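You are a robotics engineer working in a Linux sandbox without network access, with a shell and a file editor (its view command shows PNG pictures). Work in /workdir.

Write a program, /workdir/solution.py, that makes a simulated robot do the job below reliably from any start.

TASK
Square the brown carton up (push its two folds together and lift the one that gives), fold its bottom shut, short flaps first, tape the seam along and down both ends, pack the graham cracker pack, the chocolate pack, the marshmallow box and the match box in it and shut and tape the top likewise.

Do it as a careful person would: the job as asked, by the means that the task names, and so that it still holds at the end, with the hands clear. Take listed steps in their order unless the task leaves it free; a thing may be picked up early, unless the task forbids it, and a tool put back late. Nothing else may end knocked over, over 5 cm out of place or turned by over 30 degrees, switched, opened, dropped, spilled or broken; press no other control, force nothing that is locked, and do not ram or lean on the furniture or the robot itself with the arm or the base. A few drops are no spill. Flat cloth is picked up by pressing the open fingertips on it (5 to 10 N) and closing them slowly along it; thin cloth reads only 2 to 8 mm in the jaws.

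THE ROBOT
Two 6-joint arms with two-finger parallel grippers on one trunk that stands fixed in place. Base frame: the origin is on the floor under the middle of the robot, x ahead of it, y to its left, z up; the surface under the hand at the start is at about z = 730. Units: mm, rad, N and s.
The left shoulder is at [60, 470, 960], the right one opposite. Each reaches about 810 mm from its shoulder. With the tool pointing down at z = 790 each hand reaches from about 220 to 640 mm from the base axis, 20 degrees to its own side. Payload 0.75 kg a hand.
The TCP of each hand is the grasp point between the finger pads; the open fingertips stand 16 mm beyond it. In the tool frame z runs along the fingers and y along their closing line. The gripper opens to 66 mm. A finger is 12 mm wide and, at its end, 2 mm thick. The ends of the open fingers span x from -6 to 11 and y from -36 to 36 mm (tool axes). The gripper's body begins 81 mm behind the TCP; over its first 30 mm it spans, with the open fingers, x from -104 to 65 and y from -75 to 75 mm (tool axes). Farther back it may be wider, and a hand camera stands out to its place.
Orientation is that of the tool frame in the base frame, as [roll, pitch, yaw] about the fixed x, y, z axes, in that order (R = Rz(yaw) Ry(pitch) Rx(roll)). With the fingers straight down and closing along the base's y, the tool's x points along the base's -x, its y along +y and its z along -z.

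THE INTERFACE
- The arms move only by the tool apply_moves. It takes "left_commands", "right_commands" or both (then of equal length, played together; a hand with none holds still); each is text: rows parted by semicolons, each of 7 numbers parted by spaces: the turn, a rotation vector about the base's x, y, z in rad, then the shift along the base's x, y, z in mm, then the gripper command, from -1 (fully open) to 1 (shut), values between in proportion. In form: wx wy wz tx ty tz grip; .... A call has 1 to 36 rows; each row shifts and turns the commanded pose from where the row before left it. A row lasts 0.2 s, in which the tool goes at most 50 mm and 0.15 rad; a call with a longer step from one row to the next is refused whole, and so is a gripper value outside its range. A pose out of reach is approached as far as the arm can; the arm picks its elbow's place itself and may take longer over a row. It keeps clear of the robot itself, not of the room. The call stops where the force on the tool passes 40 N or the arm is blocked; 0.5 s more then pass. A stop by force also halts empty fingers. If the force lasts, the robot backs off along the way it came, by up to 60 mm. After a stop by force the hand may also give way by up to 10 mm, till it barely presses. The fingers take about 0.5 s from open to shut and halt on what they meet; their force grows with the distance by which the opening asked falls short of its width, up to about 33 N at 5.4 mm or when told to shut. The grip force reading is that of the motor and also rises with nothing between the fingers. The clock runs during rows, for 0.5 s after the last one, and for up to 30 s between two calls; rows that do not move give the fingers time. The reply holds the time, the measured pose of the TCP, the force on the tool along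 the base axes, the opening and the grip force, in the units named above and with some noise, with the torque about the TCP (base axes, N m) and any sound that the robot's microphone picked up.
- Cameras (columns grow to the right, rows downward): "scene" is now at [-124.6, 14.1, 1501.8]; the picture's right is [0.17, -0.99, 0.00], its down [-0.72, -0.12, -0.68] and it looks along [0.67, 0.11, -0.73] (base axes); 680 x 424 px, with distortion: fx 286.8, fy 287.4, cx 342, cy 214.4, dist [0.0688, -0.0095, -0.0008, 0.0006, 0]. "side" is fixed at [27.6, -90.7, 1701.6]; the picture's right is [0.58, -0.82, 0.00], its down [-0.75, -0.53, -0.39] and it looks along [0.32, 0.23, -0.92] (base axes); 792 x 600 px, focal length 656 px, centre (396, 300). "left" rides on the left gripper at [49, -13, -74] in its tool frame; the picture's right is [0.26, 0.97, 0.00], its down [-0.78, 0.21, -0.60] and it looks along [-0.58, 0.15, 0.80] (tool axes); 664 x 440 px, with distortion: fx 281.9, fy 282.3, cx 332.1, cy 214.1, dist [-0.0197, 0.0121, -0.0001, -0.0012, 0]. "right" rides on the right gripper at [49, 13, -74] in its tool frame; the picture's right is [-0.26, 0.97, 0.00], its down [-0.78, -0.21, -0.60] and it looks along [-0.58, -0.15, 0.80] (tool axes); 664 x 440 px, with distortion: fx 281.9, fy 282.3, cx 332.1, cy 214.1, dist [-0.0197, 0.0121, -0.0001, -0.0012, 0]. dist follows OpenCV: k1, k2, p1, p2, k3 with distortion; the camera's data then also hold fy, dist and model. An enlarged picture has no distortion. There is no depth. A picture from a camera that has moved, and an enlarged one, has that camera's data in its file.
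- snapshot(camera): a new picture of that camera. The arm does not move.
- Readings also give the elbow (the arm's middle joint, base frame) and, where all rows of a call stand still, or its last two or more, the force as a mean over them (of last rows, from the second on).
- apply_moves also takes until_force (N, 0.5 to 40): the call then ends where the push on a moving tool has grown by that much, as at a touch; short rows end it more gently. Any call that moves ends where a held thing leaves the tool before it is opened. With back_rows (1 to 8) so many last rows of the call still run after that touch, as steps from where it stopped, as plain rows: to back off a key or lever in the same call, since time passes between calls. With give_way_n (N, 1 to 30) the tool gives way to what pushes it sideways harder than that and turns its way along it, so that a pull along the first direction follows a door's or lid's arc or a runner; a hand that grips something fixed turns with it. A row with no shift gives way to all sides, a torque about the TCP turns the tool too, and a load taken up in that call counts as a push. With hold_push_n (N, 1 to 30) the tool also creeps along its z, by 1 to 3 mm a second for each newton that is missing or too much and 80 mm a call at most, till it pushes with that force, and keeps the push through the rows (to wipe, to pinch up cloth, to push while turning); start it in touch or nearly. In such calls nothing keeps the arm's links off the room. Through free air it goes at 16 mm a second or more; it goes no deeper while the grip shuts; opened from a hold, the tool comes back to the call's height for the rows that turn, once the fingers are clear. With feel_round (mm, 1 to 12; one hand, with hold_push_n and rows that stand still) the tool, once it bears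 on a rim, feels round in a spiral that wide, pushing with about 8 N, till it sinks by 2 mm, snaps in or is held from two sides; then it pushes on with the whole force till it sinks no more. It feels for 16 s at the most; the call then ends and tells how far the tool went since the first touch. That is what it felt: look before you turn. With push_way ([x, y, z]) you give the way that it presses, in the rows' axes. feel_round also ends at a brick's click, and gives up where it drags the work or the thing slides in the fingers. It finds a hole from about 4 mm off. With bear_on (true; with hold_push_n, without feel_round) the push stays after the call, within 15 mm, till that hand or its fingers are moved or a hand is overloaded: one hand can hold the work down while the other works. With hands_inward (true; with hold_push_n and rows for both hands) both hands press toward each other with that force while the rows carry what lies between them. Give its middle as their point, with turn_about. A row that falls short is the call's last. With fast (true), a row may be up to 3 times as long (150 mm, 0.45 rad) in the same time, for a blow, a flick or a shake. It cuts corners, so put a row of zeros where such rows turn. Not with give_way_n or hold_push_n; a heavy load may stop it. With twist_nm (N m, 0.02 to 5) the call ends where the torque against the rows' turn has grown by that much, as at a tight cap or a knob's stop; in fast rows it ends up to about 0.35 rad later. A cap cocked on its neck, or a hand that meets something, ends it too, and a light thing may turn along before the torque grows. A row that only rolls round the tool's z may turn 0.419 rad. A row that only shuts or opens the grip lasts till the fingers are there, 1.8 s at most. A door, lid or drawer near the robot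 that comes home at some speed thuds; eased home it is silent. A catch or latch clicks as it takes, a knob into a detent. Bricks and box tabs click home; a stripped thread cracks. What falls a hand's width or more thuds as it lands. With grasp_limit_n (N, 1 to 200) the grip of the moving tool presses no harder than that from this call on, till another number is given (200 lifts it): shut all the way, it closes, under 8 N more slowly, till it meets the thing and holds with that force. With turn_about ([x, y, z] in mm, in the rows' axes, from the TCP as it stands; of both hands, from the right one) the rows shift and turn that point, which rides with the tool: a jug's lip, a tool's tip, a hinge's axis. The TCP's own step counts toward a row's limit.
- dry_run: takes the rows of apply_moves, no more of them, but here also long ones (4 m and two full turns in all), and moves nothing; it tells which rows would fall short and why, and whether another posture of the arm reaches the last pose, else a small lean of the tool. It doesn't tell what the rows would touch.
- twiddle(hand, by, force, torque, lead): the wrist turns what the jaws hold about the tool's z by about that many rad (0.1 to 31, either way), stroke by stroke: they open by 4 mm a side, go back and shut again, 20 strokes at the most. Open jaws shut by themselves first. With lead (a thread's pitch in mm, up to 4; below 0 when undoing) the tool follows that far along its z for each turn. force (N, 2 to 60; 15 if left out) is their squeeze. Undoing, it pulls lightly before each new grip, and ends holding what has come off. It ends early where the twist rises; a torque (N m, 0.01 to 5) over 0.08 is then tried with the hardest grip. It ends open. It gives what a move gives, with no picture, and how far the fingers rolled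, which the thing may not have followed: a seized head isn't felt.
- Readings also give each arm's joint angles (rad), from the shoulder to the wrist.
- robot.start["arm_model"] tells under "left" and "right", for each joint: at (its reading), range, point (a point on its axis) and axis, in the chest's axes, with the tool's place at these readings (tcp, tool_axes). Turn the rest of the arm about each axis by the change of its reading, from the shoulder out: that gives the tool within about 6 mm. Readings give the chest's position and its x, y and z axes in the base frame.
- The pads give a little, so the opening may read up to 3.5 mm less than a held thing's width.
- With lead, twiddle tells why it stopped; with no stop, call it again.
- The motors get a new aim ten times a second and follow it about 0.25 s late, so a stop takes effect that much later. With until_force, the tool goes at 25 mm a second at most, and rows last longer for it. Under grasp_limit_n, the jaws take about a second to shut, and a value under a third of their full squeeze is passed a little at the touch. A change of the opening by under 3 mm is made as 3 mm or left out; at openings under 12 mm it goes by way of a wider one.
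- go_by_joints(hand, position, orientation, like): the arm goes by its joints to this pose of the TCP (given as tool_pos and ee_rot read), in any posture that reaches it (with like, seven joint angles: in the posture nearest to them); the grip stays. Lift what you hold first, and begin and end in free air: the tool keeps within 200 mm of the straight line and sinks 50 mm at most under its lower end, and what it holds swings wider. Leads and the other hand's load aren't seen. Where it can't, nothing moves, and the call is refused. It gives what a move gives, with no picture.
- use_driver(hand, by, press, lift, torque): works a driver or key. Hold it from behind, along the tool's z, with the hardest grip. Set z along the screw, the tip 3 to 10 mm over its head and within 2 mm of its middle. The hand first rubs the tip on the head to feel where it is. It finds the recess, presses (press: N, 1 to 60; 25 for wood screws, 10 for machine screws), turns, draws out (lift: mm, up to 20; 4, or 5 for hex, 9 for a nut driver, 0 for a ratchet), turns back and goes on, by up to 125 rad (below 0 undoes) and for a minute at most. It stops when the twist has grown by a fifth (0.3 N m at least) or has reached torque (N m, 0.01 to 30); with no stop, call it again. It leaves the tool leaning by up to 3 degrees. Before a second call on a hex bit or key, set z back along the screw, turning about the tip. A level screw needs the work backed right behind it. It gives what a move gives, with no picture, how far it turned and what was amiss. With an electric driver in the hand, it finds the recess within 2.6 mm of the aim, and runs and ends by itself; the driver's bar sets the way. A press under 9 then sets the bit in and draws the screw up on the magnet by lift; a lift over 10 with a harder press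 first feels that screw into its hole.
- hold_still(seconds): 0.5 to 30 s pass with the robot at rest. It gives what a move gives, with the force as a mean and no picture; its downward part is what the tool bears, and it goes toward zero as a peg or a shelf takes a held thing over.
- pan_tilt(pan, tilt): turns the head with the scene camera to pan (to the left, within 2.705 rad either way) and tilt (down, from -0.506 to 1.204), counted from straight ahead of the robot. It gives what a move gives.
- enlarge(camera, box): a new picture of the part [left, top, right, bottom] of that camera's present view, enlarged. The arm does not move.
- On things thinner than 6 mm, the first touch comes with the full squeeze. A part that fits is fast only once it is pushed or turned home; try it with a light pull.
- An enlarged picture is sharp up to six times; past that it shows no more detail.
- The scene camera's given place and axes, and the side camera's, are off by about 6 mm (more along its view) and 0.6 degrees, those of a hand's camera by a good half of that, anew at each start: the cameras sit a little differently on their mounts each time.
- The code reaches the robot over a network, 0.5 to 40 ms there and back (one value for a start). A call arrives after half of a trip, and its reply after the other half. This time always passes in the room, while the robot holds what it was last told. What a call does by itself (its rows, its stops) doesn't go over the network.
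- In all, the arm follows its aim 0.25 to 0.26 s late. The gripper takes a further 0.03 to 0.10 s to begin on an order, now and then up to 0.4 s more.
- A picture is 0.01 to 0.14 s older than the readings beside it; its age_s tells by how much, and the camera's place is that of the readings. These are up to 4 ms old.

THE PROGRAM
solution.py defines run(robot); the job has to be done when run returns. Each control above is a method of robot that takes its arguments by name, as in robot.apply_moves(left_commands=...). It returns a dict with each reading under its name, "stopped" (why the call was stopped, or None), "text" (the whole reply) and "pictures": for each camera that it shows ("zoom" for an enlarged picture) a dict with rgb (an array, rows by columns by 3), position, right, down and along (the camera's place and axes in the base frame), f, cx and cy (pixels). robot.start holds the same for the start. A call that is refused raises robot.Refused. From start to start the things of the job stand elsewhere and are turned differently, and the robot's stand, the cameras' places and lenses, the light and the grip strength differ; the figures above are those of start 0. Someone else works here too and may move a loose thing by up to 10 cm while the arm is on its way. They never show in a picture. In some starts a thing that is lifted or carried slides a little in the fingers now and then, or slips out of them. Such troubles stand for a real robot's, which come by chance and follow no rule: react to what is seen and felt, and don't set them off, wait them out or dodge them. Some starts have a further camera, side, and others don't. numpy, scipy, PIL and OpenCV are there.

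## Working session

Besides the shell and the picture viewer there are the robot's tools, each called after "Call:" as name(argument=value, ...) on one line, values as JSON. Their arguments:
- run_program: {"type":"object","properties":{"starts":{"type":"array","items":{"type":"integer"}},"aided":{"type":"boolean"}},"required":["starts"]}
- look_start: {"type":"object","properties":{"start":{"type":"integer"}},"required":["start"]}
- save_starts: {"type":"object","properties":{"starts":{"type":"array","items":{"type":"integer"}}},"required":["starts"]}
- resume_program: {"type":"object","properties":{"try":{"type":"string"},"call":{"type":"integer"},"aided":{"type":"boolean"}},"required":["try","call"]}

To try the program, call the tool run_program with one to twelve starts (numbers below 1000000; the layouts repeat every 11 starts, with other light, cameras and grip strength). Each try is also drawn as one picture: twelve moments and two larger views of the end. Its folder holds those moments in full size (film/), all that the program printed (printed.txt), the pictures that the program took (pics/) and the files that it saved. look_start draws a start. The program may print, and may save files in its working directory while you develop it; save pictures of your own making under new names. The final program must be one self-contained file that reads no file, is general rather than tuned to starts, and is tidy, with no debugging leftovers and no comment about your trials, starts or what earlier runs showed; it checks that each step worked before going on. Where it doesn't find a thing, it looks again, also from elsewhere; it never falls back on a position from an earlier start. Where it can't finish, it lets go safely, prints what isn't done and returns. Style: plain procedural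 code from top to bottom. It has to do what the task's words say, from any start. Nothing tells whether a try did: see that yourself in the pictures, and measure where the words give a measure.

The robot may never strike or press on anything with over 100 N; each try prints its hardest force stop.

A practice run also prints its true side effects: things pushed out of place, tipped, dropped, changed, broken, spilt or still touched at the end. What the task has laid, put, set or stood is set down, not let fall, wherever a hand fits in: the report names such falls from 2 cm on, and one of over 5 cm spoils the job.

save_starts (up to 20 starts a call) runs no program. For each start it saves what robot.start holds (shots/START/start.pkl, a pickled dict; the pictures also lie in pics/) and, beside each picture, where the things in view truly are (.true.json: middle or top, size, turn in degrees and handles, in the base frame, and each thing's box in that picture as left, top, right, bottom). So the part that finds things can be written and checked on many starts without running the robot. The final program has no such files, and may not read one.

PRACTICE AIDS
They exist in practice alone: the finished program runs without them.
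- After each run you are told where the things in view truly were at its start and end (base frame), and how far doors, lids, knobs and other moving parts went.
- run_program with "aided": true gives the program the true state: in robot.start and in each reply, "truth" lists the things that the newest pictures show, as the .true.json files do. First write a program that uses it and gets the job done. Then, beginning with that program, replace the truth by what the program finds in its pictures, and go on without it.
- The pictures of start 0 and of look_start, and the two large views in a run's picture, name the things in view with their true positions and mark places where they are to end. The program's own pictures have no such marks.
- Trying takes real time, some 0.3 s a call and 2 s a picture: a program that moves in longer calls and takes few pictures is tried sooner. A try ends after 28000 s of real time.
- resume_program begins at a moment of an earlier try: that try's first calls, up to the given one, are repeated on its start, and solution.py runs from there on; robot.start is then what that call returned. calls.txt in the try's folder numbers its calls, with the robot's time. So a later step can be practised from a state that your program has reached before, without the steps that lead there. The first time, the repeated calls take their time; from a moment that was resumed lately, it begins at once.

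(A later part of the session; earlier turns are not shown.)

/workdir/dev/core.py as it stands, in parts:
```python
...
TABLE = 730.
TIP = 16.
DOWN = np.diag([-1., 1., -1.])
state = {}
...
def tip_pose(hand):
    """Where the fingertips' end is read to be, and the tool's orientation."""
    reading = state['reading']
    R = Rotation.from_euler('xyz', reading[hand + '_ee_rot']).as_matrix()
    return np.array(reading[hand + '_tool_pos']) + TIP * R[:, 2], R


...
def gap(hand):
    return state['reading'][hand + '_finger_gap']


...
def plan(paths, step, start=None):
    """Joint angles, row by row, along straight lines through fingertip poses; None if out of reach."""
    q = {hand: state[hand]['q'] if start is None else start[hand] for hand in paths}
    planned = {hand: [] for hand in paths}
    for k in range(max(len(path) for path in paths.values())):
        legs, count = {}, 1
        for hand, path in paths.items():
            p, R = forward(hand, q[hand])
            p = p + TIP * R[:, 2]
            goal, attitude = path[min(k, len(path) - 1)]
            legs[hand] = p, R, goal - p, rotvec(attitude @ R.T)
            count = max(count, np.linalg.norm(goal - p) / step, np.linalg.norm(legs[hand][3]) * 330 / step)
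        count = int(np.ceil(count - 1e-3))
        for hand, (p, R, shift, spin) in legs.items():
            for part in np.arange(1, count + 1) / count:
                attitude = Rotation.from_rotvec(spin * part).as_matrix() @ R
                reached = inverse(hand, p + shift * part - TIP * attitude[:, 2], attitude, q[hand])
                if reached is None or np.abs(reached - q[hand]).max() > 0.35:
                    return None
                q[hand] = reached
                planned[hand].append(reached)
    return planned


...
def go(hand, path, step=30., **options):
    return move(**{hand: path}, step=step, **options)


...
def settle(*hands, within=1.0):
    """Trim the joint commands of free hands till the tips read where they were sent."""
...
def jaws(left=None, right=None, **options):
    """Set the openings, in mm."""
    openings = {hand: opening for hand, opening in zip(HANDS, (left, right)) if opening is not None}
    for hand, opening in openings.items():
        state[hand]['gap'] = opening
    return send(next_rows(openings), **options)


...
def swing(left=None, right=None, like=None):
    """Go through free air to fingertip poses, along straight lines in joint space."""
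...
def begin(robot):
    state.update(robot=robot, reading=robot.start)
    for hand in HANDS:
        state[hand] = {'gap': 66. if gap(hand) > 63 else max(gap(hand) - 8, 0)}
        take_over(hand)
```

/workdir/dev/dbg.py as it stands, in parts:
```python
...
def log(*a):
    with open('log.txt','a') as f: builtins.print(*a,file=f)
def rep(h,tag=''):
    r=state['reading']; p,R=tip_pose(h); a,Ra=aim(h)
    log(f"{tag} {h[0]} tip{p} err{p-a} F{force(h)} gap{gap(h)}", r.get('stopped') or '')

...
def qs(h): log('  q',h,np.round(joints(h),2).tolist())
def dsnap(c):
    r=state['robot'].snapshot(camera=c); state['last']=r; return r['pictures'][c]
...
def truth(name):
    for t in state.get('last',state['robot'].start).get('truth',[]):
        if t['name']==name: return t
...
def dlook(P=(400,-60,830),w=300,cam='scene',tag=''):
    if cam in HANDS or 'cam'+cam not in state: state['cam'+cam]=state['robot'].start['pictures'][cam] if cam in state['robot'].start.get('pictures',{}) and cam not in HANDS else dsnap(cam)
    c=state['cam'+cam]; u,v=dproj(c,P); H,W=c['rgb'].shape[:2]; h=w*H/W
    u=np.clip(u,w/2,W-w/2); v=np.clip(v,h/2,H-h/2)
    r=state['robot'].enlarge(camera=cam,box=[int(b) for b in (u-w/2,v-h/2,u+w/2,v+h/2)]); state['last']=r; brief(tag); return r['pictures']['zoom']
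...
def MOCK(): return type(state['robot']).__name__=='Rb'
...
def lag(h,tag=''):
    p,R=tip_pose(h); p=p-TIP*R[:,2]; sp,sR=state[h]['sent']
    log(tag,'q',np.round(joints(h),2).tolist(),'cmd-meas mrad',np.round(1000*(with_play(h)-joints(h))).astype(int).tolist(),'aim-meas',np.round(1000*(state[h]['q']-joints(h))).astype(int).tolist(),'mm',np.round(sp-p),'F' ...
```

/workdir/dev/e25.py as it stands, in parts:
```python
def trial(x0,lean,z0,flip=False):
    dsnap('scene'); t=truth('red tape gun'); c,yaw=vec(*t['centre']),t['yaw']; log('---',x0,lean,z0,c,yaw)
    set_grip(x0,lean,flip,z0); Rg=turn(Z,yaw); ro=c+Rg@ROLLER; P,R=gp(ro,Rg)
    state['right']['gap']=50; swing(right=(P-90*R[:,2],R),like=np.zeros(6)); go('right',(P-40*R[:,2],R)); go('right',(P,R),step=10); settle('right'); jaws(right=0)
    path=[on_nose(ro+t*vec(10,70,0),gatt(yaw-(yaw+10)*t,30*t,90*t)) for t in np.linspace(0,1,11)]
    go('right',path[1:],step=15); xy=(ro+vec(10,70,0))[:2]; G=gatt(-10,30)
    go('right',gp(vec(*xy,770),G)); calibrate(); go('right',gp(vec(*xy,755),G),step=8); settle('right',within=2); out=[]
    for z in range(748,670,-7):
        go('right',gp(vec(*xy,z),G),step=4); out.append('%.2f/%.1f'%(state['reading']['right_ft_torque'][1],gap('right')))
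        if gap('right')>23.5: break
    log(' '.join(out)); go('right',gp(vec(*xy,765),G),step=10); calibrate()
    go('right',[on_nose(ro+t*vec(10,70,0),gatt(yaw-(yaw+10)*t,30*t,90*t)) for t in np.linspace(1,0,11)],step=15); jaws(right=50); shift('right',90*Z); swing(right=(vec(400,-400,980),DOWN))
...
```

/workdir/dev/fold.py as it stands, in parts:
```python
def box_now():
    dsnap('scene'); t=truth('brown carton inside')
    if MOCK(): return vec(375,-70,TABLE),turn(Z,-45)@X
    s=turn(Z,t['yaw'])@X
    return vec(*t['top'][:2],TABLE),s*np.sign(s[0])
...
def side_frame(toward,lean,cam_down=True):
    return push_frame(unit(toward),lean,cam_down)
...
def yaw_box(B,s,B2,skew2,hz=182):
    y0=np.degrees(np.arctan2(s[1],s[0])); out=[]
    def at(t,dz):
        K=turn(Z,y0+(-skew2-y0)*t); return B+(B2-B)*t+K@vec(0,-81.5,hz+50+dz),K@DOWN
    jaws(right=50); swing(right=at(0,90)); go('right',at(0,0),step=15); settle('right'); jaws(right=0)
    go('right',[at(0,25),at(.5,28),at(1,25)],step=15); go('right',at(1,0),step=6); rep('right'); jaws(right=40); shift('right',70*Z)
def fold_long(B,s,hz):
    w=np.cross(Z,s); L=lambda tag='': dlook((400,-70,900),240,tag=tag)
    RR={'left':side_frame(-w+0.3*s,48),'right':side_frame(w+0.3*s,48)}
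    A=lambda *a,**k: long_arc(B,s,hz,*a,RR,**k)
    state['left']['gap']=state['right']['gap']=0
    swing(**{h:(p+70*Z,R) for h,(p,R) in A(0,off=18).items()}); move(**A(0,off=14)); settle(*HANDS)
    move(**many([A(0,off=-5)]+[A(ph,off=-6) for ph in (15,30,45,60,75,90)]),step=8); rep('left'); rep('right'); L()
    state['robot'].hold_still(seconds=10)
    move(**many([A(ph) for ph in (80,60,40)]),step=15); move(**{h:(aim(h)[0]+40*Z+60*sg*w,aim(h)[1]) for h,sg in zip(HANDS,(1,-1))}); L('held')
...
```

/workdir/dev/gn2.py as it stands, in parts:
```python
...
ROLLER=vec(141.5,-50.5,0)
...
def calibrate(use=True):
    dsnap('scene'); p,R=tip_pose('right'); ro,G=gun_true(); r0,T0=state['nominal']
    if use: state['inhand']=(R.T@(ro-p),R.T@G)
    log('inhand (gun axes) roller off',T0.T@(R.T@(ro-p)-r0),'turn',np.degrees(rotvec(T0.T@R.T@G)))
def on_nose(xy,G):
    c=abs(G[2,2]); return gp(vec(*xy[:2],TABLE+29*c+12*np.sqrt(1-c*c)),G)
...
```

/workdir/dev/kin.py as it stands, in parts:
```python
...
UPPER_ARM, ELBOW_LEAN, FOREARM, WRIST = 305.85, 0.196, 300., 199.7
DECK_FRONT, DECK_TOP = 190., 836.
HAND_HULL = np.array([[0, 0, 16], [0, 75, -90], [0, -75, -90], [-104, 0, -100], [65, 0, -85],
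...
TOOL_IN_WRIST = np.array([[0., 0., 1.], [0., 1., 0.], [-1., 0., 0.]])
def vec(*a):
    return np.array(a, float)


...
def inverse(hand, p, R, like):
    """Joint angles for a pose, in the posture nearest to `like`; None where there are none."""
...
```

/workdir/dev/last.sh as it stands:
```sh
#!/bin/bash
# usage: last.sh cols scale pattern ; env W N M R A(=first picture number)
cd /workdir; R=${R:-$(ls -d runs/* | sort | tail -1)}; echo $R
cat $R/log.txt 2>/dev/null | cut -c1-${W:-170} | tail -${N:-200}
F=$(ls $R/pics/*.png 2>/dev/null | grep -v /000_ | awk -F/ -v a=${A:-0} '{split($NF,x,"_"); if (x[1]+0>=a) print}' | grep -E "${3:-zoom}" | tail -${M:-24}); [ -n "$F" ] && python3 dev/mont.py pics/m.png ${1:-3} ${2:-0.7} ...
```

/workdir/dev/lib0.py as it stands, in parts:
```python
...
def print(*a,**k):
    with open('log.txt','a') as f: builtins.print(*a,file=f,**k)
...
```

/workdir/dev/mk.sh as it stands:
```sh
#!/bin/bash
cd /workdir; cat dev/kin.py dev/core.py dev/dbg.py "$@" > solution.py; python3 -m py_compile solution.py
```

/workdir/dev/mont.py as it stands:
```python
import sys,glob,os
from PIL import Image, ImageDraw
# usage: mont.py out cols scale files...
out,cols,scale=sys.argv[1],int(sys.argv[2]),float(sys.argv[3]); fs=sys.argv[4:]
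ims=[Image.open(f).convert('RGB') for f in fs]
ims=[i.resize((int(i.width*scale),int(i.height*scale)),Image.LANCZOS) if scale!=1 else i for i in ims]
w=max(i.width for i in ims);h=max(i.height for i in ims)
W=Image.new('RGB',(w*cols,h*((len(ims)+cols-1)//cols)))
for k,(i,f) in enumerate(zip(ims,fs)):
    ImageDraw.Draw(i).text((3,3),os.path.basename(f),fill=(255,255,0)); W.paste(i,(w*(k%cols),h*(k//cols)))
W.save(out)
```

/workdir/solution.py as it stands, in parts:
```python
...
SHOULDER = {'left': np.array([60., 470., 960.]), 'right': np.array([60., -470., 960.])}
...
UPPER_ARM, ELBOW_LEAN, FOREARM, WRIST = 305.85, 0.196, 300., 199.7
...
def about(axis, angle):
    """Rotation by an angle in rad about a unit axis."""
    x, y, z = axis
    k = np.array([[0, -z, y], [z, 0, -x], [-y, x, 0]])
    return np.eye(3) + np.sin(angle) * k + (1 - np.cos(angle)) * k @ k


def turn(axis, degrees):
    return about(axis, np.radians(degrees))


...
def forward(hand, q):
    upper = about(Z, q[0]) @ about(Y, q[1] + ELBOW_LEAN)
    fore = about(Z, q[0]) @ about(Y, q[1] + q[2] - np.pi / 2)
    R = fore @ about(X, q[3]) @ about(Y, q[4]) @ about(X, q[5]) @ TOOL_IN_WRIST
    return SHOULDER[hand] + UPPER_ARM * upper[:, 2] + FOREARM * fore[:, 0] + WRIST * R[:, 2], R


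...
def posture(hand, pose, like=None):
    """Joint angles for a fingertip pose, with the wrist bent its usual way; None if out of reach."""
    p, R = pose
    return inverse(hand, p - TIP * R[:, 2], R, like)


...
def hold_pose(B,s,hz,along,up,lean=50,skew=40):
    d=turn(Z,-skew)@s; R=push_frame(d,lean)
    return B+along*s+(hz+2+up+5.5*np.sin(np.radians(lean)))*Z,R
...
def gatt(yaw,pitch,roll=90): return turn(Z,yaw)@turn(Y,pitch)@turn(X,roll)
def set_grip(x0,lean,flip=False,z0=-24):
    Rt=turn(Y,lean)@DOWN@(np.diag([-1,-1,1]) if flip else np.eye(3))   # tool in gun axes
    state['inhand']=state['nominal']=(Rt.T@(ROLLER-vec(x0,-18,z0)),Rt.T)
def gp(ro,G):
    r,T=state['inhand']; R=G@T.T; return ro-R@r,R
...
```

Call:
resume_program(try="044_start10", call=190, aided=true)

```text
start 10: the program crashed; ended at 295 s after 3 calls; force stops 0; side effects: campfire box back bottom is still touched; campfire box front bottom is still touched; picture: runs/054_start10/film.png
truly, at the start (base frame, mm): brown carton middle [460.0, 10.0, 732.0], turned -90.0 degrees; graham cracker pack middle [320.0, 268.0, 750.0], turned 77.0 degrees; brown carton inside top [415.0, 10.0, 813.0], turned -90.0 degrees; chocolate pack middle [426.0, 298.0, 743.0], turned 97.0 degrees; marshmallow box middle [516.0, 245.0, 751.0], turned -89.0 degrees; match box middle [670.0, 260.0, 743.0], turned 36.0 degrees; brown carton front bottom flap middle [369.0, 10.0, 732.0], turned to 0.0 degrees (shut 90.0, open 0.0); brown carton left bottom flap middle [373.0, 45.0, 738.0], turned to 0.0 degrees (shut 90.0, open 0.0); brown carton back bottom flap middle [369.0, -150.0, 741.0], turned to 0.0 degrees (shut 90.0, open 0.0); brown carton left wall middle [460.0,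 45.0, 738.0], turned to 2.0 degrees (shut 90.0, open 0.0); brown carton back wall middle [460.0, -150.0, 741.0], turned to 178.0 degrees (shut 90.0, open 0.0); brown carton right bottom flap middle [373.0, -185.0, 735.0], turned to -0.0 degrees (shut 90.0, open 0.0); brown carton left top flap middle [547.0, 45.0, 738.0], turned to 0.0 degrees (shut 90.0, open 0.0); brown carton front top flap middle [551.0, 10.0, 732.0], turned to 0.0 degrees (shut 90.0, open 0.0); brown carton back top flap middle [551.0, -150.0, 741.0], turned to 0.0 degrees (shut 90.0, open 0.0)
truly, at the end (base frame, mm): brown carton middle [409.0, 1.0, 861.0], turned 175.0 degrees; graham cracker pack middle [320.0, 268.0, 750.0], turned 77.0 degrees; brown carton inside top [401.0, -80.0, 906.0], turned 175.0 degrees; chocolate pack middle [426.0, 298.0, 743.0], turned 97.0 degrees; marshmallow box middle [516.0, 245.0, 751.0], turned -89.0 degrees; match box middle [670.0, 260.0, 743.0], turned 36.0 degrees; brown carton right bottom flap middle [324.0, -74.0, 908.0], turned to 90.0 degrees (shut 90.0, open 0.0); brown carton back bottom flap middle [395.0, -121.0, 912.0], turned to 90.3 degrees (shut 90.0, open 0.0); brown carton front bottom flap middle [405.0, -39.0, 914.0], turned to 87.7 degrees (shut 90.0, open 0.0); brown carton right wall middle [284.0, -69.0, 861.0], turned to 88.9 degrees (shut 90.0, open 0.0); brown carton back wall middle [391.0, -161.0, 861.0], turned to 91.1 degrees (shut 90.0, open 0.0); brown carton left bottom flap middle [476.0, -86.0, 908.0], turned to 90.0 degrees (shut 90.0, open 0.0); brown carton right top flap middle [284.0, -69.0, 774.0], turned to -0.0 degrees (shut 90.0, open 0.0); brown carton back top flap middle [391.0, -162.0, 770.0], turned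 to -0.3 degrees (shut 90.0, open 0.0); brown carton left wall middle [516.0, -91.0, 861.0], turned to 88.9 degrees (shut 90.0, open 0.0); brown carton front top flap middle [409.0, 0.0, 770.0], turned to 2.0 degrees (shut 90.0, open 0.0)
truly, parts that move: brown carton front bottom flap turns from 90 (shut) to 0 (open) degrees: 0 at the start, 0 to 87.7 on the way, 87.7 at the end; brown carton left bottom flap turns from 90 (shut) to 0 (open) degrees: 0 at the start, 0 to 90 on the way, 90 at the end; brown carton back bottom flap turns from 90 (shut) to 0 (open) degrees: 0 at the start, 0 to 90.3 on the way, 90.3 at the end; brown carton left wall turns from 90 (shut) to 0 (open) degrees: 2 at the start, 2 to 88.9 on the way, 88.9 at the end; brown carton back wall turns from 90 (shut) to 0 (open) degrees: 178 at the start, 91.1 to 178 on the way, 91.1 at the end; brown carton right bottom flap turns from 90 (shut) to 0 (open) degrees: -0 at the start, -0 to 90 on the way, 90 at the end; brown carton left top flap turns from 90 (shut) to 0 (open) degrees: 0 at the start, 0 to 0 on the way, 0 at the end; brown carton front top flap turns from 90 (shut) to 0 (open) degrees: 0 at the start, 0 to 2 on the way, 2 at the end
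Traceback (most recent call last):
  File "solution.py", line 443, in run
    trial(-68,24,-13); trial(-50,-42,-12); trial(-48,-55,-10)
    ~~~~~^^^^^^^^^^^^
  File "solution.py", line 430, in trial
    dsnap('scene'); t=truth('red tape gun'); c,yaw=vec(*t['centre']),t['yaw']; log('---',x0,lean,z0,c,yaw)
                                                        ~^^^^^^^^^^
TypeError: 'NoneType' object is not subscriptable
```

```bash
cd /workdir && dev/last.sh | grep -v ASTRAY
```

```text
runs/054_start10
```

```bash
cd /workdir && sed -i "s/    dsnap('scene'); t=truth('red tape gun')/    swing(right=(vec(330,-700,980),DOWN)); dsnap('scene'); t=truth('red tape gun')/" dev/e25.py; dev/mk.sh dev/fold.py dev/gn2.py dev/e25.py; python3 -W ignore dev/mock.py 10 2>&1| tail -1
```

```text
mock ok 81 calls 148.9 s
```

Call:
resume_program(try="044_start10", call=190, aided=true)

```text
start 10: the program crashed; ended at 299 s after 4 calls; force stops 0; side effects: campfire box back bottom is still touched; campfire box front bottom is still touched; picture: runs/055_start10/film.png
truly, at the start (base frame, mm): brown carton middle [460.0, 10.0, 732.0], turned -90.0 degrees; graham cracker pack middle [320.0, 268.0, 750.0], turned 77.0 degrees; brown carton inside top [415.0, 10.0, 813.0], turned -90.0 degrees; chocolate pack middle [426.0, 298.0, 743.0], turned 97.0 degrees; marshmallow box middle [516.0, 245.0, 751.0], turned -89.0 degrees; match box middle [670.0, 260.0, 743.0], turned 36.0 degrees; brown carton front bottom flap middle [369.0, 10.0, 732.0], turned to 0.0 degrees (shut 90.0, open 0.0); brown carton left bottom flap middle [373.0, 45.0, 738.0], turned to 0.0 degrees (shut 90.0, open 0.0); brown carton back bottom flap middle [369.0, -150.0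, 741.0], turned to 0.0 degrees (shut 90.0, open 0.0); brown carton left wall middle [460.0, 45.0, 738.0], turned to 2.0 degrees (shut 90.0, open 0.0); brown carton back wall middle [460.0, -150.0, 741.0], turned to 178.0 degrees (shut 90.0, open 0.0); brown carton right bottom flap middle [373.0, -185.0, 735.0], turned to -0.0 degrees (shut 90.0, open 0.0); brown carton left top flap middle [547.0, 45.0, 738.0], turned to 0.0 degrees (shut 90.0, open 0.0); brown carton front top flap middle [551.0, 10.0, 732.0], turned to 0.0 degrees (shut 90.0, open 0.0); brown carton back top flap middle [551.0, -150.0, 741.0], turned to 0.0 degrees (shut 90.0, open 0.0)
truly, at the end (base frame, mm): brown carton middle [409.0, 1.0, 861.0], turned 175.0 degrees; graham cracker pack middle [320.0, 268.0, 750.0], turned 77.0 degrees; brown carton inside top [401.0, -80.0, 906.0], turned 175.0 degrees; chocolate pack middle [426.0, 298.0, 743.0], turned 97.0 degrees; marshmallow box middle [516.0, 245.0, 751.0], turned -89.0 degrees; match box middle [670.0, 260.0, 743.0], turned 36.0 degrees; brown carton right bottom flap middle [324.0, -74.0, 908.0], turned to 89.7 degrees (shut 90.0, open 0.0); brown carton back bottom flap middle [395.0, -121.0, 912.0], turned to 89.8 degrees (shut 90.0, open 0.0); brown carton front bottom flap middle [405.0, -39.0, 914.0], turned to 87.3 degrees (shut 90.0, open 0.0); brown carton right wall middle [284.0, -69.0, 861.0], turned to 88.9 degrees (shut 90.0, open 0.0); brown carton back wall middle [391.0, -161.0, 861.0], turned to 91.1 degrees (shut 90.0, open 0.0); brown carton right top flap middle [284.0, -69.0, 774.0], turned to -0.0 degrees (shut 90.0, open 0.0); brown carton back top flap middle [391.0, -162.0, 770.0], turned to -0.3 degrees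 (shut 90.0, open 0.0); brown carton front top flap middle [409.0, 0.0, 770.0], turned to 1.9 degrees (shut 90.0, open 0.0); brown carton left top flap middle [516.0, -91.0, 774.0], turned to 0.0 degrees (shut 90.0, open 0.0); red tape gun middle [474.0, -416.0, 759.0], turned 10.0 degrees
truly, parts that move: brown carton front bottom flap turns from 90 (shut) to 0 (open) degrees: 0 at the start, 0 to 87.7 on the way, 87.3 at the end; brown carton left bottom flap turns from 90 (shut) to 0 (open) degrees: 0 at the start, 0 to 90 on the way, 89.7 at the end; brown carton back bottom flap turns from 90 (shut) to 0 (open) degrees: 0 at the start, 0 to 90.3 on the way, 89.8 at the end; brown carton left wall turns from 90 (shut) to 0 (open) degrees: 2 at the start, 2 to 88.9 on the way, 88.9 at the end; brown carton back wall turns from 90 (shut) to 0 (open) degrees: 178 at the start, 91.1 to 178 on the way, 91.1 at the end; brown carton right bottom flap turns from 90 (shut) to 0 (open) degrees: -0 at the start, -0 to 90 on the way, 89.7 at the end; brown carton left top flap turns from 90 (shut) to 0 (open) degrees: 0 at the start, 0 to 0 on the way, 0 at the end; brown carton front top flap turns from 90 (shut) to 0 (open) degrees: 0 at the start, 0 to 2 on the way, 1.9 at the end
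Traceback (most recent call last):
  File "solution.py", line 443, in run
    trial(-68,24,-13); trial(-50,-42,-12); trial(-48,-55,-10)
    ~~~~~^^^^^^^^^^^^
  File "solution.py", line 430, in trial
    swing(right=(vec(330,-700,980),DOWN)); dsnap('scene'); t=truth('red tape gun'); c,yaw=vec(*t['centre']),t['yaw']; log('---',x0,lean,z0,c,yaw)
                                                                                               ~^^^^^^^^^^
TypeError: 'NoneType' object is not subscriptable
```

```bash
cd /workdir && dev/last.sh | grep -v ASTRAY
```

```text
runs/055_start10
```

```bash
cd /workdir && python3 - <<'E'
s=open('/workdir/dev/e25.py').read()
s=s.replace("swing(right=(vec(330,-700,980),DOWN)); dsnap('scene'); t=truth('red tape gun');","swing(right=(vec(480,-400,980),DOWN)); state['right']['gap']=66; jaws(right=66); t=find_true('red tape gun') or dict(centre=[474,-416,759],yaw=10);")
open('/workdir/dev/e25.py','w').write(s)
s=open('/workdir/dev/gn2.py').read()
s=s.replace("dsnap('scene'); p,R=tip_pose('right'); ro,G","find_true('red tape gun'); p,R=tip_pose('right'); ro,G")
open('/workdir/dev/gn2.py','w').write(s)
E
cat >> dev/dbg.py <<'E'
def find_true(name):
    for cam in ('scene','right','left'):
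        dsnap(cam)
        if truth(name): return truth(name)
E
dev/mk.sh dev/fold.py dev/gn2.py dev/e25.py; python3 -W ignore dev/mock.py 10 2>&1| tail -1
```

```text
mock ok 84 calls 143.6 s
```

Call:
resume_program(try="044_start10", call=190, aided=true)

```text
start 10: the program ran to its end; ended at 454 s after 113 calls; force stops 1, the hardest at 40 N; side effects: campfire box back bottom is still touched; campfire box front bottom is still touched; picture: runs/056_start10/film.png
truly, at the start (base frame, mm): brown carton middle [460.0, 10.0, 732.0], turned -90.0 degrees; graham cracker pack middle [320.0, 268.0, 750.0], turned 77.0 degrees; brown carton inside top [415.0, 10.0, 813.0], turned -90.0 degrees; chocolate pack middle [426.0, 298.0, 743.0], turned 97.0 degrees; marshmallow box middle [516.0, 245.0, 751.0], turned -89.0 degrees; match box middle [670.0, 260.0, 743.0], turned 36.0 degrees; brown carton front bottom flap middle [369.0, 10.0, 732.0], turned to 0.0 degrees (shut 90.0, open 0.0); brown carton left bottom flap middle [373.0, 45.0, 738.0], turned to 0.0 degrees (shut 90.0, open 0.0); brown carton back bottom flap middle [369.0, -150.0, 741.0], turned to 0.0 degrees (shut 90.0, open 0.0); brown carton left wall middle [460.0, 45.0, 738.0], turned to 2.0 degrees (shut 90.0, open 0.0); brown carton back wall middle [460.0, -150.0, 741.0], turned to 178.0 degrees (shut 90.0, open 0.0); brown carton right bottom flap middle [373.0, -185.0, 735.0], turned to -0.0 degrees (shut 90.0, open 0.0); brown carton left top flap middle [547.0, 45.0, 738.0], turned to 0.0 degrees (shut 90.0, open 0.0); brown carton front top flap middle [551.0, 10.0, 732.0], turned to 0.0 degrees (shut 90.0, open 0.0); brown carton back top flap middle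 [551.0, -150.0, 741.0], turned to 0.0 degrees (shut 90.0, open 0.0)
truly, at the end (base frame, mm): brown carton middle [409.0, 1.0, 861.0], turned 175.0 degrees; graham cracker pack middle [320.0, 268.0, 750.0], turned 77.0 degrees; brown carton inside top [401.0, -80.0, 906.0], turned 175.0 degrees; chocolate pack middle [426.0, 298.0, 743.0], turned 97.0 degrees; marshmallow box middle [516.0, 245.0, 751.0], turned -89.0 degrees; match box middle [670.0, 260.0, 743.0], turned 36.0 degrees; brown carton right bottom flap middle [324.0, -74.0, 909.0], turned to 89.5 degrees (shut 90.0, open 0.0); brown carton back bottom flap middle [395.0, -121.0, 915.0], turned to 85.3 degrees (shut 90.0, open 0.0); brown carton front bottom flap middle [405.0, -39.0, 916.0], turned to 84.5 degrees (shut 90.0, open 0.0); brown carton right wall middle [284.0, -70.0, 861.0], turned to 88.9 degrees (shut 90.0, open 0.0); brown carton back wall middle [391.0, -161.0, 861.0], turned to 91.1 degrees (shut 90.0, open 0.0); brown carton right top flap middle [284.0, -69.0, 774.0], turned to -0.0 degrees (shut 90.0, open 0.0); brown carton left wall middle [516.0, -91.0, 861.0], turned to 88.9 degrees (shut 90.0, open 0.0); brown carton back top flap middle [391.0, -162.0, 770.0], turned to -0.2 degrees (shut 90.0, open 0.0); brown carton front top flap middle [409.0, 0.0, 770.0], turned to 1.8 degrees (shut 90.0, open 0.0); brown carton left top flap middle [516.0, -91.0, 774.0], turned to 0.0 degrees (shut 90.0, open 0.0)
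truly, parts that move: brown carton front bottom flap turns from 90 (shut) to 0 (open) degrees: 0 at the start, 0 to 87.7 on the way, 84.5 at the end; brown carton left bottom flap turns from 90 (shut) to 0 (open) degrees: 0 at the start, 0 to 90 on the way, 89.7 at the end; brown carton back bottom flap turns from 90 (shut) to 0 (open) degrees: 0 at the start, 0 to 90.3 on the way, 85.3 at the end; brown carton left wall turns from 90 (shut) to 0 (open) degrees: 2 at the start, 2 to 88.9 on the way, 88.9 at the end; brown carton back wall turns from 90 (shut) to 0 (open) degrees: 178 at the start, 91.1 to 178 on the way, 91.1 at the end; brown carton right bottom flap turns from 90 (shut) to 0 (open) degrees: -0 at the start, -0 to 90 on the way, 89.5 at the end; brown carton left top flap turns from 90 (shut) to 0 (open) degrees: 0 at the start, 0 to 0 on the way, 0 at the end; brown carton front top flap turns from 90 (shut) to 0 (open) degrees: 0 at the start, 0 to 2 on the way, 1.8 at the end
```

```bash
cd /workdir && dev/last.sh | grep -v ASTRAY
```

```text
runs/056_start10
--- -68 24 -13 [ 474. -416.  759.] 10
inhand (gun axes) roller off [ -7.1 -12.4   6.6] turn [-2.3 -2.4 -1.1]
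0.38/21.9 0.06/21.9 -0.19/21.9 -0.41/21.9 -0.63/21.9 -0.67/22.4 -0.72/23.0 -0.81/23.5 -0.87/24.3
inhand (gun axes) roller off [ -6.5 -14.9  -2.6] turn [-2.1  0.  -1.5]
--- -50 -42 -12 [ 474. -416.  759.] 10
inhand (gun axes) roller off [ -3.7  -6.7 -11.5] turn [-0.9  0.4 -0.8]
0.47/21.9 0.28/21.9 -0.08/21.9 -0.29/21.9 -0.44/21.9 -0.60/22.4 -0.64/22.7 -0.73/23.5 -0.93/24.0
inhand (gun axes) roller off [ -3.3  -6.  -10.7] turn [-0.6 -0.  -0.6]
--- -48 -55 -10 [ 474. -416.  759.] 10
   STOP stopped in row 1 (right hand): the force on the tool passed its limit at 40 N (the readings are from after the stop); the commanded pose is now the measured one [
inhand (gun axes) roller off [-10.3  -3.8   5.5] turn [-0.7 -8.  -0.6]
0.46/21.9 0.28/21.9 -0.12/21.9 -0.28/21.9 -0.48/21.9 -0.63/22.4 -0.65/23.0 -0.72/23.5 -1.02/24.0
inhand (gun axes) roller off [-10.1  -4.9   4.5] turn [-0.3 -8.3 -0.6]
```

```bash
cd /workdir && python3 - <<'E'
s=open('/workdir/dev/e25.py').read()
s=s.replace("range(748,670,-7)","list(range(735,700,-12))+list(range(700,620,-8))").replace("if gap('right')>23.5: break","if gap('right')>26.3 or state['reading']['right_ft_torque'][1]<-1.6: break")
s=s.replace("trial(-68,24,-13); trial(-50,-42,-12); trial(-48,-55,-10)","trial(-48,-42,-14); trial(-48,-32,-16); trial(-48,-18,-18)")
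s=s.replace("vec(10,70,0)","vec(10,110,0)")
open('/workdir/dev/e25.py','w').write(s)
E
dev/mk.sh dev/fold.py dev/gn2.py dev/e25.py; python3 -W ignore dev/mock.py 10 v 2>&1| grep -E "mock ok|line .* in (run|trial)|Error|peek" -A1 | cut -c1-190; grep -- --- /tmp/mock/log.txt
```

```text
    rb=Rb(); G['run'](rb); print('mock ok',rb.n,'calls',rb.r['t'],'s')
             ~~~~~~~~^^^^
  File "solution.py", line 447, in run
    trial(-48,-42,-14); trial(-48,-32,-16); trial(-48,-18,-18)
--
  File "solution.py", line 436, in trial
    state['right']['gap']=50; swing(right=(P-90*R[:,2],R),like=np.zeros(6)); go('right',(P-40*R[:,2],R)); go('right',(P,R),step=10); settle('right'); jaws(right=0)
--- -48 -42 -14 [ 474. -416.  759.] 10
--- -48 -32 -16 [ 474. -416.  759.] 10
```

```bash
cd /workdir && cat > /tmp/t.py <<'E'
exec(open('/workdir/solution.py').read())
def index(q):
    p,R=forward('right',q); rad=about(Z,q[0])@X; re=UPPER_ARM*np.sin(q[1]+ELBOW_LEAN); rw=(p-WRIST*R[:,2]-SHOULDER['right'])@rad; t=WRIST*R[:,2]@rad
    return 1.14*.55*re+1.14*(re+.7*(rw-re))+.37*(rw+.2*t)+.85*(rw+.5*t)+.38*(rw+t)
for lam in (-30,-42):
  set_grip(-48,lam,0,-14)
  for skew in (0,12,25):
    s=turn(Z,-skew)@X
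    for by in (-70,-110):
      row=[]
      for bx in (340,370,400,430):
        r=''
        for top in (914,835):
            W=vec(bx,by,top)+117*s; P=lambda o,dz,p: gp(W+o*s+dz*Z,gatt(-skew,p))
            far=[posture('right',P(*a)) for a in ((25,-45,100),(12,-45,104),(-20,0,108),(20,22,95),(-10,22,80))]
            nr=[posture('right',P(*a)) for a in ((-230,20,50),(-262,15,30),(-262,-45,28),(-215,-45,22))]
            r+=' '+('----' if any(q is None for q in far) else '%4d'%max(map(index,far)))
            r+='/'+('----' if any(q is None for q in nr) else '%4d'%min((forward('right',q)[0]-WRIST*forward('right',q)[1][:,2])[0] for q in nr))
        s40=hold_pose(vec(bx,by,730),s,182,-45,0); s80=hold_pose(vec(bx,by,730),s,182,40,0,55,80-skew)
        r+=' '+''.join('L' if posture('left',(p-dz*Z,R)) is not None else '-' for p,R in (s40,s80) for dz in (0,105))
        row.append(r)
      print(lam,skew,by,'|'.join(row))
E
python3 /tmp/t.py
```

```text
-30 0 -70  1640/ -52 1642/ -52 LLLL| ----/ -22 1728/ -22 LLLL| ----/   7 ----/   7 LLLL| ----/  37 ----/  37 LLLL
-30 0 -110  1578/ -52 1584/ -52 LLLL| ----/---- 1671/ -22 LLLL| ----/   7 ----/   7 LLLL| ----/  37 ----/  37 LLLL
-30 12 -70  1479/ -79 1493/ -79 LLLL| 1568/ -49 1578/ -49 LLLL| 1663/ -19 1664/ -19 LLLL| ----/  10 1755/  10 LLLL
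-30 12 -110  1425/ -79 1442/ -79 LLLL| 1517/ -49 1529/ -49 LLLL| 1612/ -19 1617/ -19 LLLL| ----/  10 1708/  10 LLLL
-30 25 -70  1298/ -88 1321/ -88 L-LL| 1387/ -58 1407/ -58 LLLL| 1478/ -28 1493/ -28 LLLL| 1570/   1 1581/   1 LLLL
-30 25 -110  1249/ -88 1275/ -88 LLLL| 1342/ -58 1363/ -58 LLLL| 1435/ -28 1452/ -28 LLLL| 1529/   1 1541/   1 LLLL
-42 0 -70  ----/ -84 1693/ -84 LLLL| ----/ -54 ----/ -54 LLLL| ----/---- ----/ -24 LLLL| ----/   5 ----/   5 LLLL
-42 0 -110  ----/ -84 1629/ -84 LLLL| ----/ -54 ----/ -54 LLLL| ----/---- ----/ -24 LLLL| ----/   5 ----/   5 LLLL
-42 12 -70  1538/-105 1542/-105 LLLL| ----/ -75 1629/ -75 LLLL| ----/ -45 ----/ -45 LLLL| ----/ -15 ----/ -15 LLLL
-42 12 -110  1480/-105 1487/-105 LLLL| 1577/ -75 1576/ -75 LLLL| ----/ -45 1668/ -45 LLLL| ----/ -15 ----/ -15 LLLL
-42 25 -70  1357/-106 1371/-106 L-LL| 1448/ -76 1458/ -76 LLLL| 1542/ -46 1546/ -46 LLLL| ----/ -16 1636/ -16 LLLL
-42 25 -110  1306/-106 1322/-106 LLLL| 1399/ -76 1411/ -76 LLLL| 1495/ -46 1502/ -46 LLLL| 1594/ -16 1593/ -16 LLLL
```

```bash
cd /workdir
cat dev/e17.py | head -30
cat > dev/e26.py <<'E'
GUN_AT=(vec(480,-450,759),60)
def turn_gun(c,yaw,c2,yaw2):
    set_grip(-60,0,z0=-16)
    def at(t,dz=0):
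        Rg=turn(Z,yaw+(yaw2-yaw)*t); p,R=gp(c+(c2-c)*t+Rg@ROLLER,Rg); return p+dz*Z,R
    state['right']['gap']=50; swing(right=at(0,120)); go('right',at(0,45)); go('right',at(0),step=10); settle('right'); jaws(right=0)
    go('right',[at(t,1) for t in np.linspace(0,1,7)[1:]],step=12); settle('right'); jaws(right=50); go('right',at(1,110))
def lift_gun(skew):
    c,yaw=GUN_AT; set_grip(-50,-36,z0=-12); Rg=turn(Z,yaw); ro=c+Rg@ROLLER; P,R=gp(ro,Rg)
    swing(right=(P+90*Z,R)); go('right',(P+35*Z,R)); go('right',(P,R),step=10); settle('right'); jaws(right=0); rep('right'); calibrate(False)
    go('right',[on_nose(ro,gatt(yaw-(yaw+10)*t,55*t,90*t)) for t in np.linspace(0,1,11)[1:]],step=15); qs('right'); calibrate(False)
    return ro
def run(robot):
    begin(robot); B,s=box_now(); skew=25
    yaw_box(B,s,vec(372,-105,730),skew)
    turn_gun(vec(474,-416,759),10,*GUN_AT); B,s=box_now() if not MOCK() else (vec(372,-105,730),turn(Z,-skew)@X); log(B,s); t=find_true('red tape gun'); log(t and (t['centre'],t['yaw']))
    fold_long(B,s,182)
    state['left']['gap']=66; swing(left=hold_pose(B,s,182,-45,75)); go('left',hold_pose(B,s,182,-45,-26),step=8); dlook((400,-70,900),240,tag='hold')
    ro=lift_gun(skew); W=B+117*s+184*Z; w=np.cross(Z,s)
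    P=lambda out,dz,pitch,side=0: gp(W+out*s+dz*Z+side*w,gatt(-skew,pitch))
    go('right',[gp(vec(*ro[:2],800),gatt(-10,60)),P(20,0,80,-180),P(25,25,90,-80),P(25,25,95)],step=20); settle('right',within=2); calibrate(); lag('right')
    dlook(W+100*Z,200); dlook(W,600,'left'); dlook(W,600,'right')
E
dev/mk.sh dev/fold.py dev/gn2.py dev/e26.py; python3 -W ignore dev/mock.py 10 v 2>&1| grep -E "mock ok|line .* in (run|lift|turn_g|fold|yaw)|Error|peek" -A1 | cut -c1-190
```

```text
def hold_pose(B,s,hz,along,up,lean=50,skew=40):
    d=turn(Z,-skew)@s; R=push_frame(d,lean)
    return B+along*s+(hz+2+up+5.5*np.sin(np.radians(lean)))*Z,R
def run(robot):
    begin(robot); B,s=box_now(); L=lambda tag='': dlook((400,-70,900),240,tag=tag)
    swing(left=(vec(300,250,1080),DOWN))
    yaw_box(B,s,vec(400,-80,TABLE),5); shift('right',-150*Y+30*Z); B,s=box_now(); log(B,s)
    if MOCK(): B,s=vec(400,-80,730),turn(Z,-5)@X
    fold_long(B,s,182); B2,s2=box_now(); log(B2,s2)
    if not MOCK(): B,s=B2,s2
    go('right',(vec(330,-330,1050),aim('right')[1]))
    state['left']['gap']=66; swing(left=hold_pose(B,s,182,-45,100)); go('left',hold_pose(B,s,182,-45,55)); settle('left'); L()
    for up in (20,0,-10,-18):
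        go('left',hold_pose(B,s,182,-45,up),step=6); rep('left',up); L()
    swing(right=(vec(400,-330,1000),DOWN)); dsnap('scene'); dsnap('right')
    c,yaw=gun(); ro=c+turn(Z,yaw)@ROLLER
    peek('right',ro-30*X,vec(.3,0,-1),170,200)
    ro,yaw=take_gun(); log('gun',ro,yaw)
    rb=Rb(); G['run'](rb); print('mock ok',rb.n,'calls',rb.r['t'],'s')
             ~~~~~~~~^^^^
  File "solution.py", line 449, in run
    fold_long(B,s,182)
--
  File "solution.py", line 394, in fold_long
    move(**many([A(0,off=-5)]+[A(ph,off=-6) for ph in (15,30,45,60,75,90)]),step=8); rep('left'); rep('right'); L()
```

```bash
cd /workdir && python3 - <<'E'
s=open('/workdir/dev/kin.py').read()
s+='''

def follow(hand, tips, R, q):
    """The next posture on a path; where the wrist is nearly straight, the tool may lean a little off."""
    wanted = R
    for _ in range(4):
        reached = inverse(hand, tips - TIP * R[:, 2], R, q)
        if reached is None or abs(reached[3] - q[3]) < 0.3:
            break
        roll = q[3] + np.clip(reached[3] - q[3], -0.2, 0.2)
        fore = about(Z, reached[0]) @ about(Y, reached[1] + reached[2] - np.pi / 2) @ about(X, roll)
        bend = np.arctan2(-fore[:, 2] @ wanted[:, 2], fore[:, 0] @ wanted[:, 2])
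        rest = (fore @ about(Y, bend)).T @ wanted @ TOOL_IN_WRIST.T
        R = fore @ about(Y, bend) @ about(X, np.arctan2(rest[2, 1], rest[1, 1])) @ TOOL_IN_WRIST
    if reached is None or np.abs(reached - q).max() > 0.5 or R[:, 2] @ wanted[:, 2] < 0.99:
        return None
    return reached
'''
s=s.replace("DECK_FRONT, DECK_TOP =","TIP = 16.\nDECK_FRONT, DECK_TOP =")
open('/workdir/dev/kin.py','w').write(s)
s=open('/workdir/dev/core.py').read()
s=s.replace("TIP = 16.\n","")
s=s.replace("""                reached = inverse(hand, p + shift * part - TIP * attitude[:, 2], attitude, q[hand])
                if reached is None or np.abs(reached - q[hand]).max() > 0.35:""","""                reached = follow(hand, p + shift * part, attitude, q[hand])
                if reached is None:""")
open('/workdir/dev/core.py','w').write(s)
s=open('/workdir/dev/fold.py').read()
s=s.replace("'right':side_frame(w+0.3*s,48)","'right':side_frame(w-0.2*s,48)")
open('/workdir/dev/fold.py','w').write(s)
E
dev/mk.sh dev/fold.py dev/gn2.py dev/e26.py; python3 -W ignore dev/mock.py 10 v 2>&1| grep -E "mock ok|line .* in (run|lift|turn_g|fold|yaw)|Error|peek" -A1 | cut -c1-190; grep " q " /tmp/mock/log.txt
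```

```text
mock ok 29 calls 65.7 s
 r tip[ 337.6 -178.9  962. ] err[0. 0. 0.] F[-0.3 -0.2 -0.1] gap0 
  q right [-0.04, 0.28, 2.07, 1.53, 0.86, 0.23]
 q [0.3, 0.31, 1.18, 0.79, 1.1, 2.19] cmd-meas mrad [3, 2, -19, -4, 10, 4] aim-meas [0, 0, 0, 0, 0, 0] mm [-1.  2.  5.] F [-0. -0. -0.]
```

```bash
cd /workdir && sed -i 's/    begin(robot); B,s=box_now(); skew=25/    begin(robot); B,s=box_now(); skew=25; swing(left=(vec(300,250,1080),DOWN))/' dev/e26.py && dev/mk.sh dev/fold.py dev/gn2.py dev/e26.py; python3 -W ignore dev/mock.py 10 | tail -1
```

```text
mock ok 30 calls 67.0 s
```

Call:
resume_program(try="043_start10", call=141, aided=true)

```text
start 10: the program ran to its end; ended at 330 s after 71 calls; force stops 2, the hardest at 41 N; side effects: campfire box back bottom is still touched; campfire box front bottom is still touched; picture: runs/057_start10/film.png
truly, at the start (base frame, mm): brown carton middle [460.0, 10.0, 732.0], turned -90.0 degrees; graham cracker pack middle [320.0, 268.0, 750.0], turned 77.0 degrees; brown carton inside top [415.0, 10.0, 813.0], turned -90.0 degrees; chocolate pack middle [426.0, 298.0, 743.0], turned 97.0 degrees; marshmallow box middle [516.0, 245.0, 751.0], turned -89.0 degrees; match box middle [670.0, 260.0, 743.0], turned 36.0 degrees; brown carton front bottom flap middle [369.0, 10.0, 732.0], turned to 0.0 degrees (shut 90.0, open 0.0); brown carton left bottom flap middle [373.0, 45.0, 738.0], turned to 0.0 degrees (shut 90.0, open 0.0); brown carton back bottom flap middle [369.0, -150.0, 741.0], turned to 0.0 degrees (shut 90.0, open 0.0); brown carton left wall middle [460.0, 45.0, 738.0], turned to 2.0 degrees (shut 90.0, open 0.0); brown carton back wall middle [460.0, -150.0, 741.0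], turned to 178.0 degrees (shut 90.0, open 0.0); brown carton right bottom flap middle [373.0, -185.0, 735.0], turned to -0.0 degrees (shut 90.0, open 0.0); brown carton left top flap middle [547.0, 45.0, 738.0], turned to 0.0 degrees (shut 90.0, open 0.0); brown carton front top flap middle [551.0, 10.0, 732.0], turned to 0.0 degrees (shut 90.0, open 0.0); brown carton back top flap middle [551.0, -150.0, 741.0], turned to 0.0 degrees (shut 90.0, open 0.0)
truly, at the end (base frame, mm): brown carton middle [396.0, -30.0, 861.0], turned 164.0 degrees; graham cracker pack middle [320.0, 268.0, 750.0], turned 77.0 degrees; brown carton inside top [373.0, -109.0, 906.0], turned 164.0 degrees; chocolate pack middle [426.0, 298.0, 743.0], turned 97.0 degrees; marshmallow box middle [516.0, 245.0, 751.0], turned -89.0 degrees; match box middle [670.0, 260.0, 743.0], turned 36.0 degrees; brown carton right bottom flap middle [301.0, -87.0, 908.0], turned to 89.6 degrees (shut 90.0, open 0.0); brown carton front bottom flap middle [385.0, -69.0, 915.0], turned to 86.3 degrees (shut 90.0, open 0.0); brown carton back bottom flap middle [364.0, -149.0, 913.0], turned to 88.6 degrees (shut 90.0, open 0.0); brown carton right wall middle [262.0, -76.0, 861.0], turned to 90.6 degrees (shut 90.0, open 0.0); brown carton back wall middle [352.0, -188.0, 861.0], turned to 89.4 degrees (shut 90.0, open 0.0); brown carton left bottom flap middle [447.0, -131.0, 908.0], turned to 89.6 degrees (shut 90.0, open 0.0); brown carton right top flap middle [262.0, -76.0, 774.0], turned to 0.0 degrees (shut 90.0, open 0.0); brown carton left wall middle [486.0, -142.0, 861.0], turned to 90.6 degrees (shut 90.0, open 0.0); brown carton front top flap middle [396.0, -32.0, 770.0], turned to 2.5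 degrees (shut 90.0, open 0.0); brown carton back top flap middle [352.0, -189.0, 770.0], turned to -1.4 degrees (shut 90.0, open 0.0)
truly, parts that move: brown carton front bottom flap turns from 90 (shut) to 0 (open) degrees: 0 at the start, 0 to 90.3 on the way, 86.3 at the end; brown carton left bottom flap turns from 90 (shut) to 0 (open) degrees: 0 at the start, 0 to 90.5 on the way, 89.6 at the end; brown carton back bottom flap turns from 90 (shut) to 0 (open) degrees: 0 at the start, -16.6 to 90.3 on the way, 88.6 at the end; brown carton left wall turns from 90 (shut) to 0 (open) degrees: 2 at the start, 2 to 90.8 on the way, 90.6 at the end; brown carton back wall turns from 90 (shut) to 0 (open) degrees: 178 at the start, 89.2 to 178 on the way, 89.4 at the end; brown carton right bottom flap turns from 90 (shut) to 0 (open) degrees: -0 at the start, -0 to 90.5 on the way, 89.6 at the end; brown carton left top flap turns from 90 (shut) to 0 (open) degrees: 0 at the start, 0 to 1 on the way, 0.9 at the end; brown carton front top flap turns from 90 (shut) to 0 (open) degrees: 0 at the start, -0.4 to 2.6 on the way, 2.5 at the end
```

```bash
cd /workdir && W=200 M=4 dev/last.sh 2 0.9; tail -1 $(ls -d runs/* | tail -1)/calls.txt
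```

```text
runs/057_start10
 r tip[ 338.6 -179.5  962. ] err[ 1.1 -0.6  0. ] F[ 2.9 -0.2 12. ] gap2.7 
   STOP stopped in row 6 (right hand): the force on the tool passed its limit at 40 N (the readings are from after the stop); the commanded pose is now the measured one []
[ 378. -100.  730.] [ 1.  -0.3 -0. ]
([479.0, -451.0, 759.0], 61.0)
 l tip[385.  -85.4 932.1] err[ 1.3 -4.  20. ] F[ 0.8 -2.1 12.4] gap0.0 
 r tip[ 375.9 -115.3  924.4] err[ 3.6  3.4 12.3] F[ 1.1  0.5 12. ] gap0.0 
   T  C[396, -33, 861] yaw163 tilt90 fbf=90 bbf=90 rbf=90 lbf=90 lw=91
   T held C[397, -31, 861] yaw163 tilt90 bbf=53 fbf=53 rbf=88 lbf=88 lw=91 ftf=2
   ASTRAY left [335.2 -95.9 925.2] [ 0.2 -9.1 33. ]
   T hold C[396, -30, 861] yaw164 tilt90 rbf=90 fbf=88 bbf=90 lbf=90 lw=91 ftf=3
   STOP stopped in row 4 (right hand): the force on the tool passed its limit at 41 N (the readings are from after the stop); the commanded pose is now the measured one []
 r tip[ 491.2 -503.1  785.2] err[0.8 1.4 0.8] F[-0.9  1.3  1.7] gap0.0 
inhand (gun axes) roller off [  0.8  32.4 -47.8] turn [3.  2.6 8.4]
  q right [-0.04, 0.28, 2.06, 1.52, 0.86, 0.24]
inhand (gun axes) roller off [-9.  15.8  5.8] turn [-103.5    5.3   87.7]
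inhand (gun axes) roller off [-0. -0. -0.] turn [0. 0. 0.]
 q [0.34, 0.39, 1.05, 0.76, 1.11, 2.25] cmd-meas mrad [-3, -5, -18, 8, 2, 0] aim-meas [1, -6, 8, 1, -8, -4] mm [ 1. -1. 11.] F [-4. -1. -1.]
   T  C[396, -30, 861] yaw164 tilt90 rbf=90 fbf=86 bbf=89 lbf=90 lw=91 ftf=2
   T  C[396, -30, 861] yaw164 tilt90 rbf=90 fbf=86 bbf=89 lbf=90 lw=91 ftf=2
   T  C[396, -30, 861] yaw164 tilt90 rbf=90 fbf=86 bbf=89 lbf=90 lw=91 ftf=2
212 330.2 s enlarge
```

View /workdir/pics/m.png

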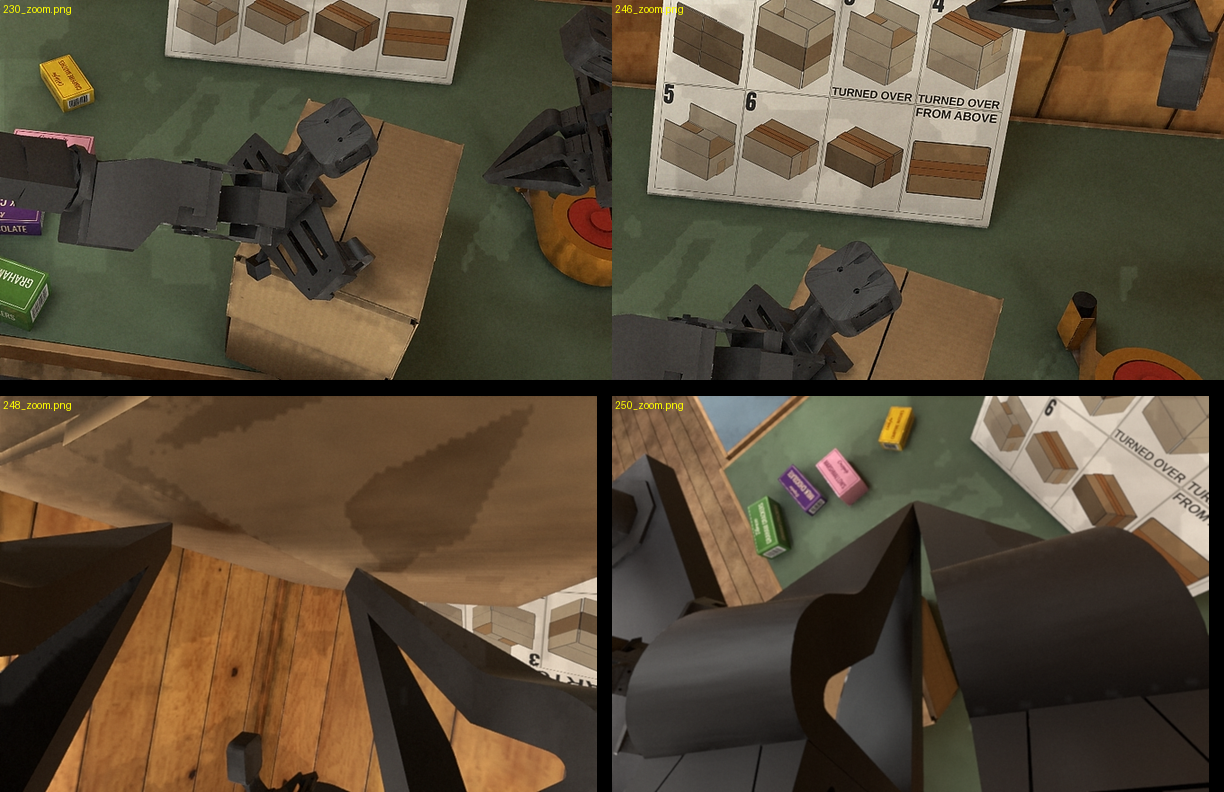

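```bash
cd /workdir && sed -n '142,176p' runs/057_start10/calls.txt | cut -c1-110 | awk '{printf "%s | ", $0} END {print ""}'; ls runs/057_start10/film
```

```text
142 226.3 s go_by_joints | 143 227.1 s go_by_joints | 144 227.1 s snapshot | 145 229.0 s apply_moves | 146 230.3 s apply_moves | 147 236.4 s apply_moves | 148 238.1 s apply_moves | 149 238.8 s apply_moves | 150 239.6 s apply_moves | 151 240.5 s apply_moves | 152 243.0 s apply_moves | 153 244.5 s apply_moves | 154 246.3 s apply_moves | 155 247.4 s apply_moves | 156 249.1 s apply_moves | 157 249.8 s go_by_joints | 158 250.6 s go_by_joints | 159 253.1 s apply_moves | 160 254.6 s apply_moves | 161 255.3 s apply_moves | 162 256.1 s apply_moves | 163 256.8 s apply_moves | 164 257.5 s apply_moves | 165 258.2 s apply_moves | 166 259.7 s apply_moves | 167 265.0 s apply_moves | 168 265.7 s apply_moves | 169 266.4 s apply_moves | 170 267.2 s apply_moves | 171 267.9 s apply_moves | 172 269.2 s apply_moves | 173 270.6 s apply_moves | 174 270.6 s snapshot | 175 270.6 s snapshot | 176 274.1 s apply_moves | 
00_224s.png
01_227s.png
02_240s.png
03_253s.png
04_266s.png
05_271s.png
06_283s.png
07_300s.png
08_311s.png
09_324s.png
10_330s.png
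11_330s.png
```

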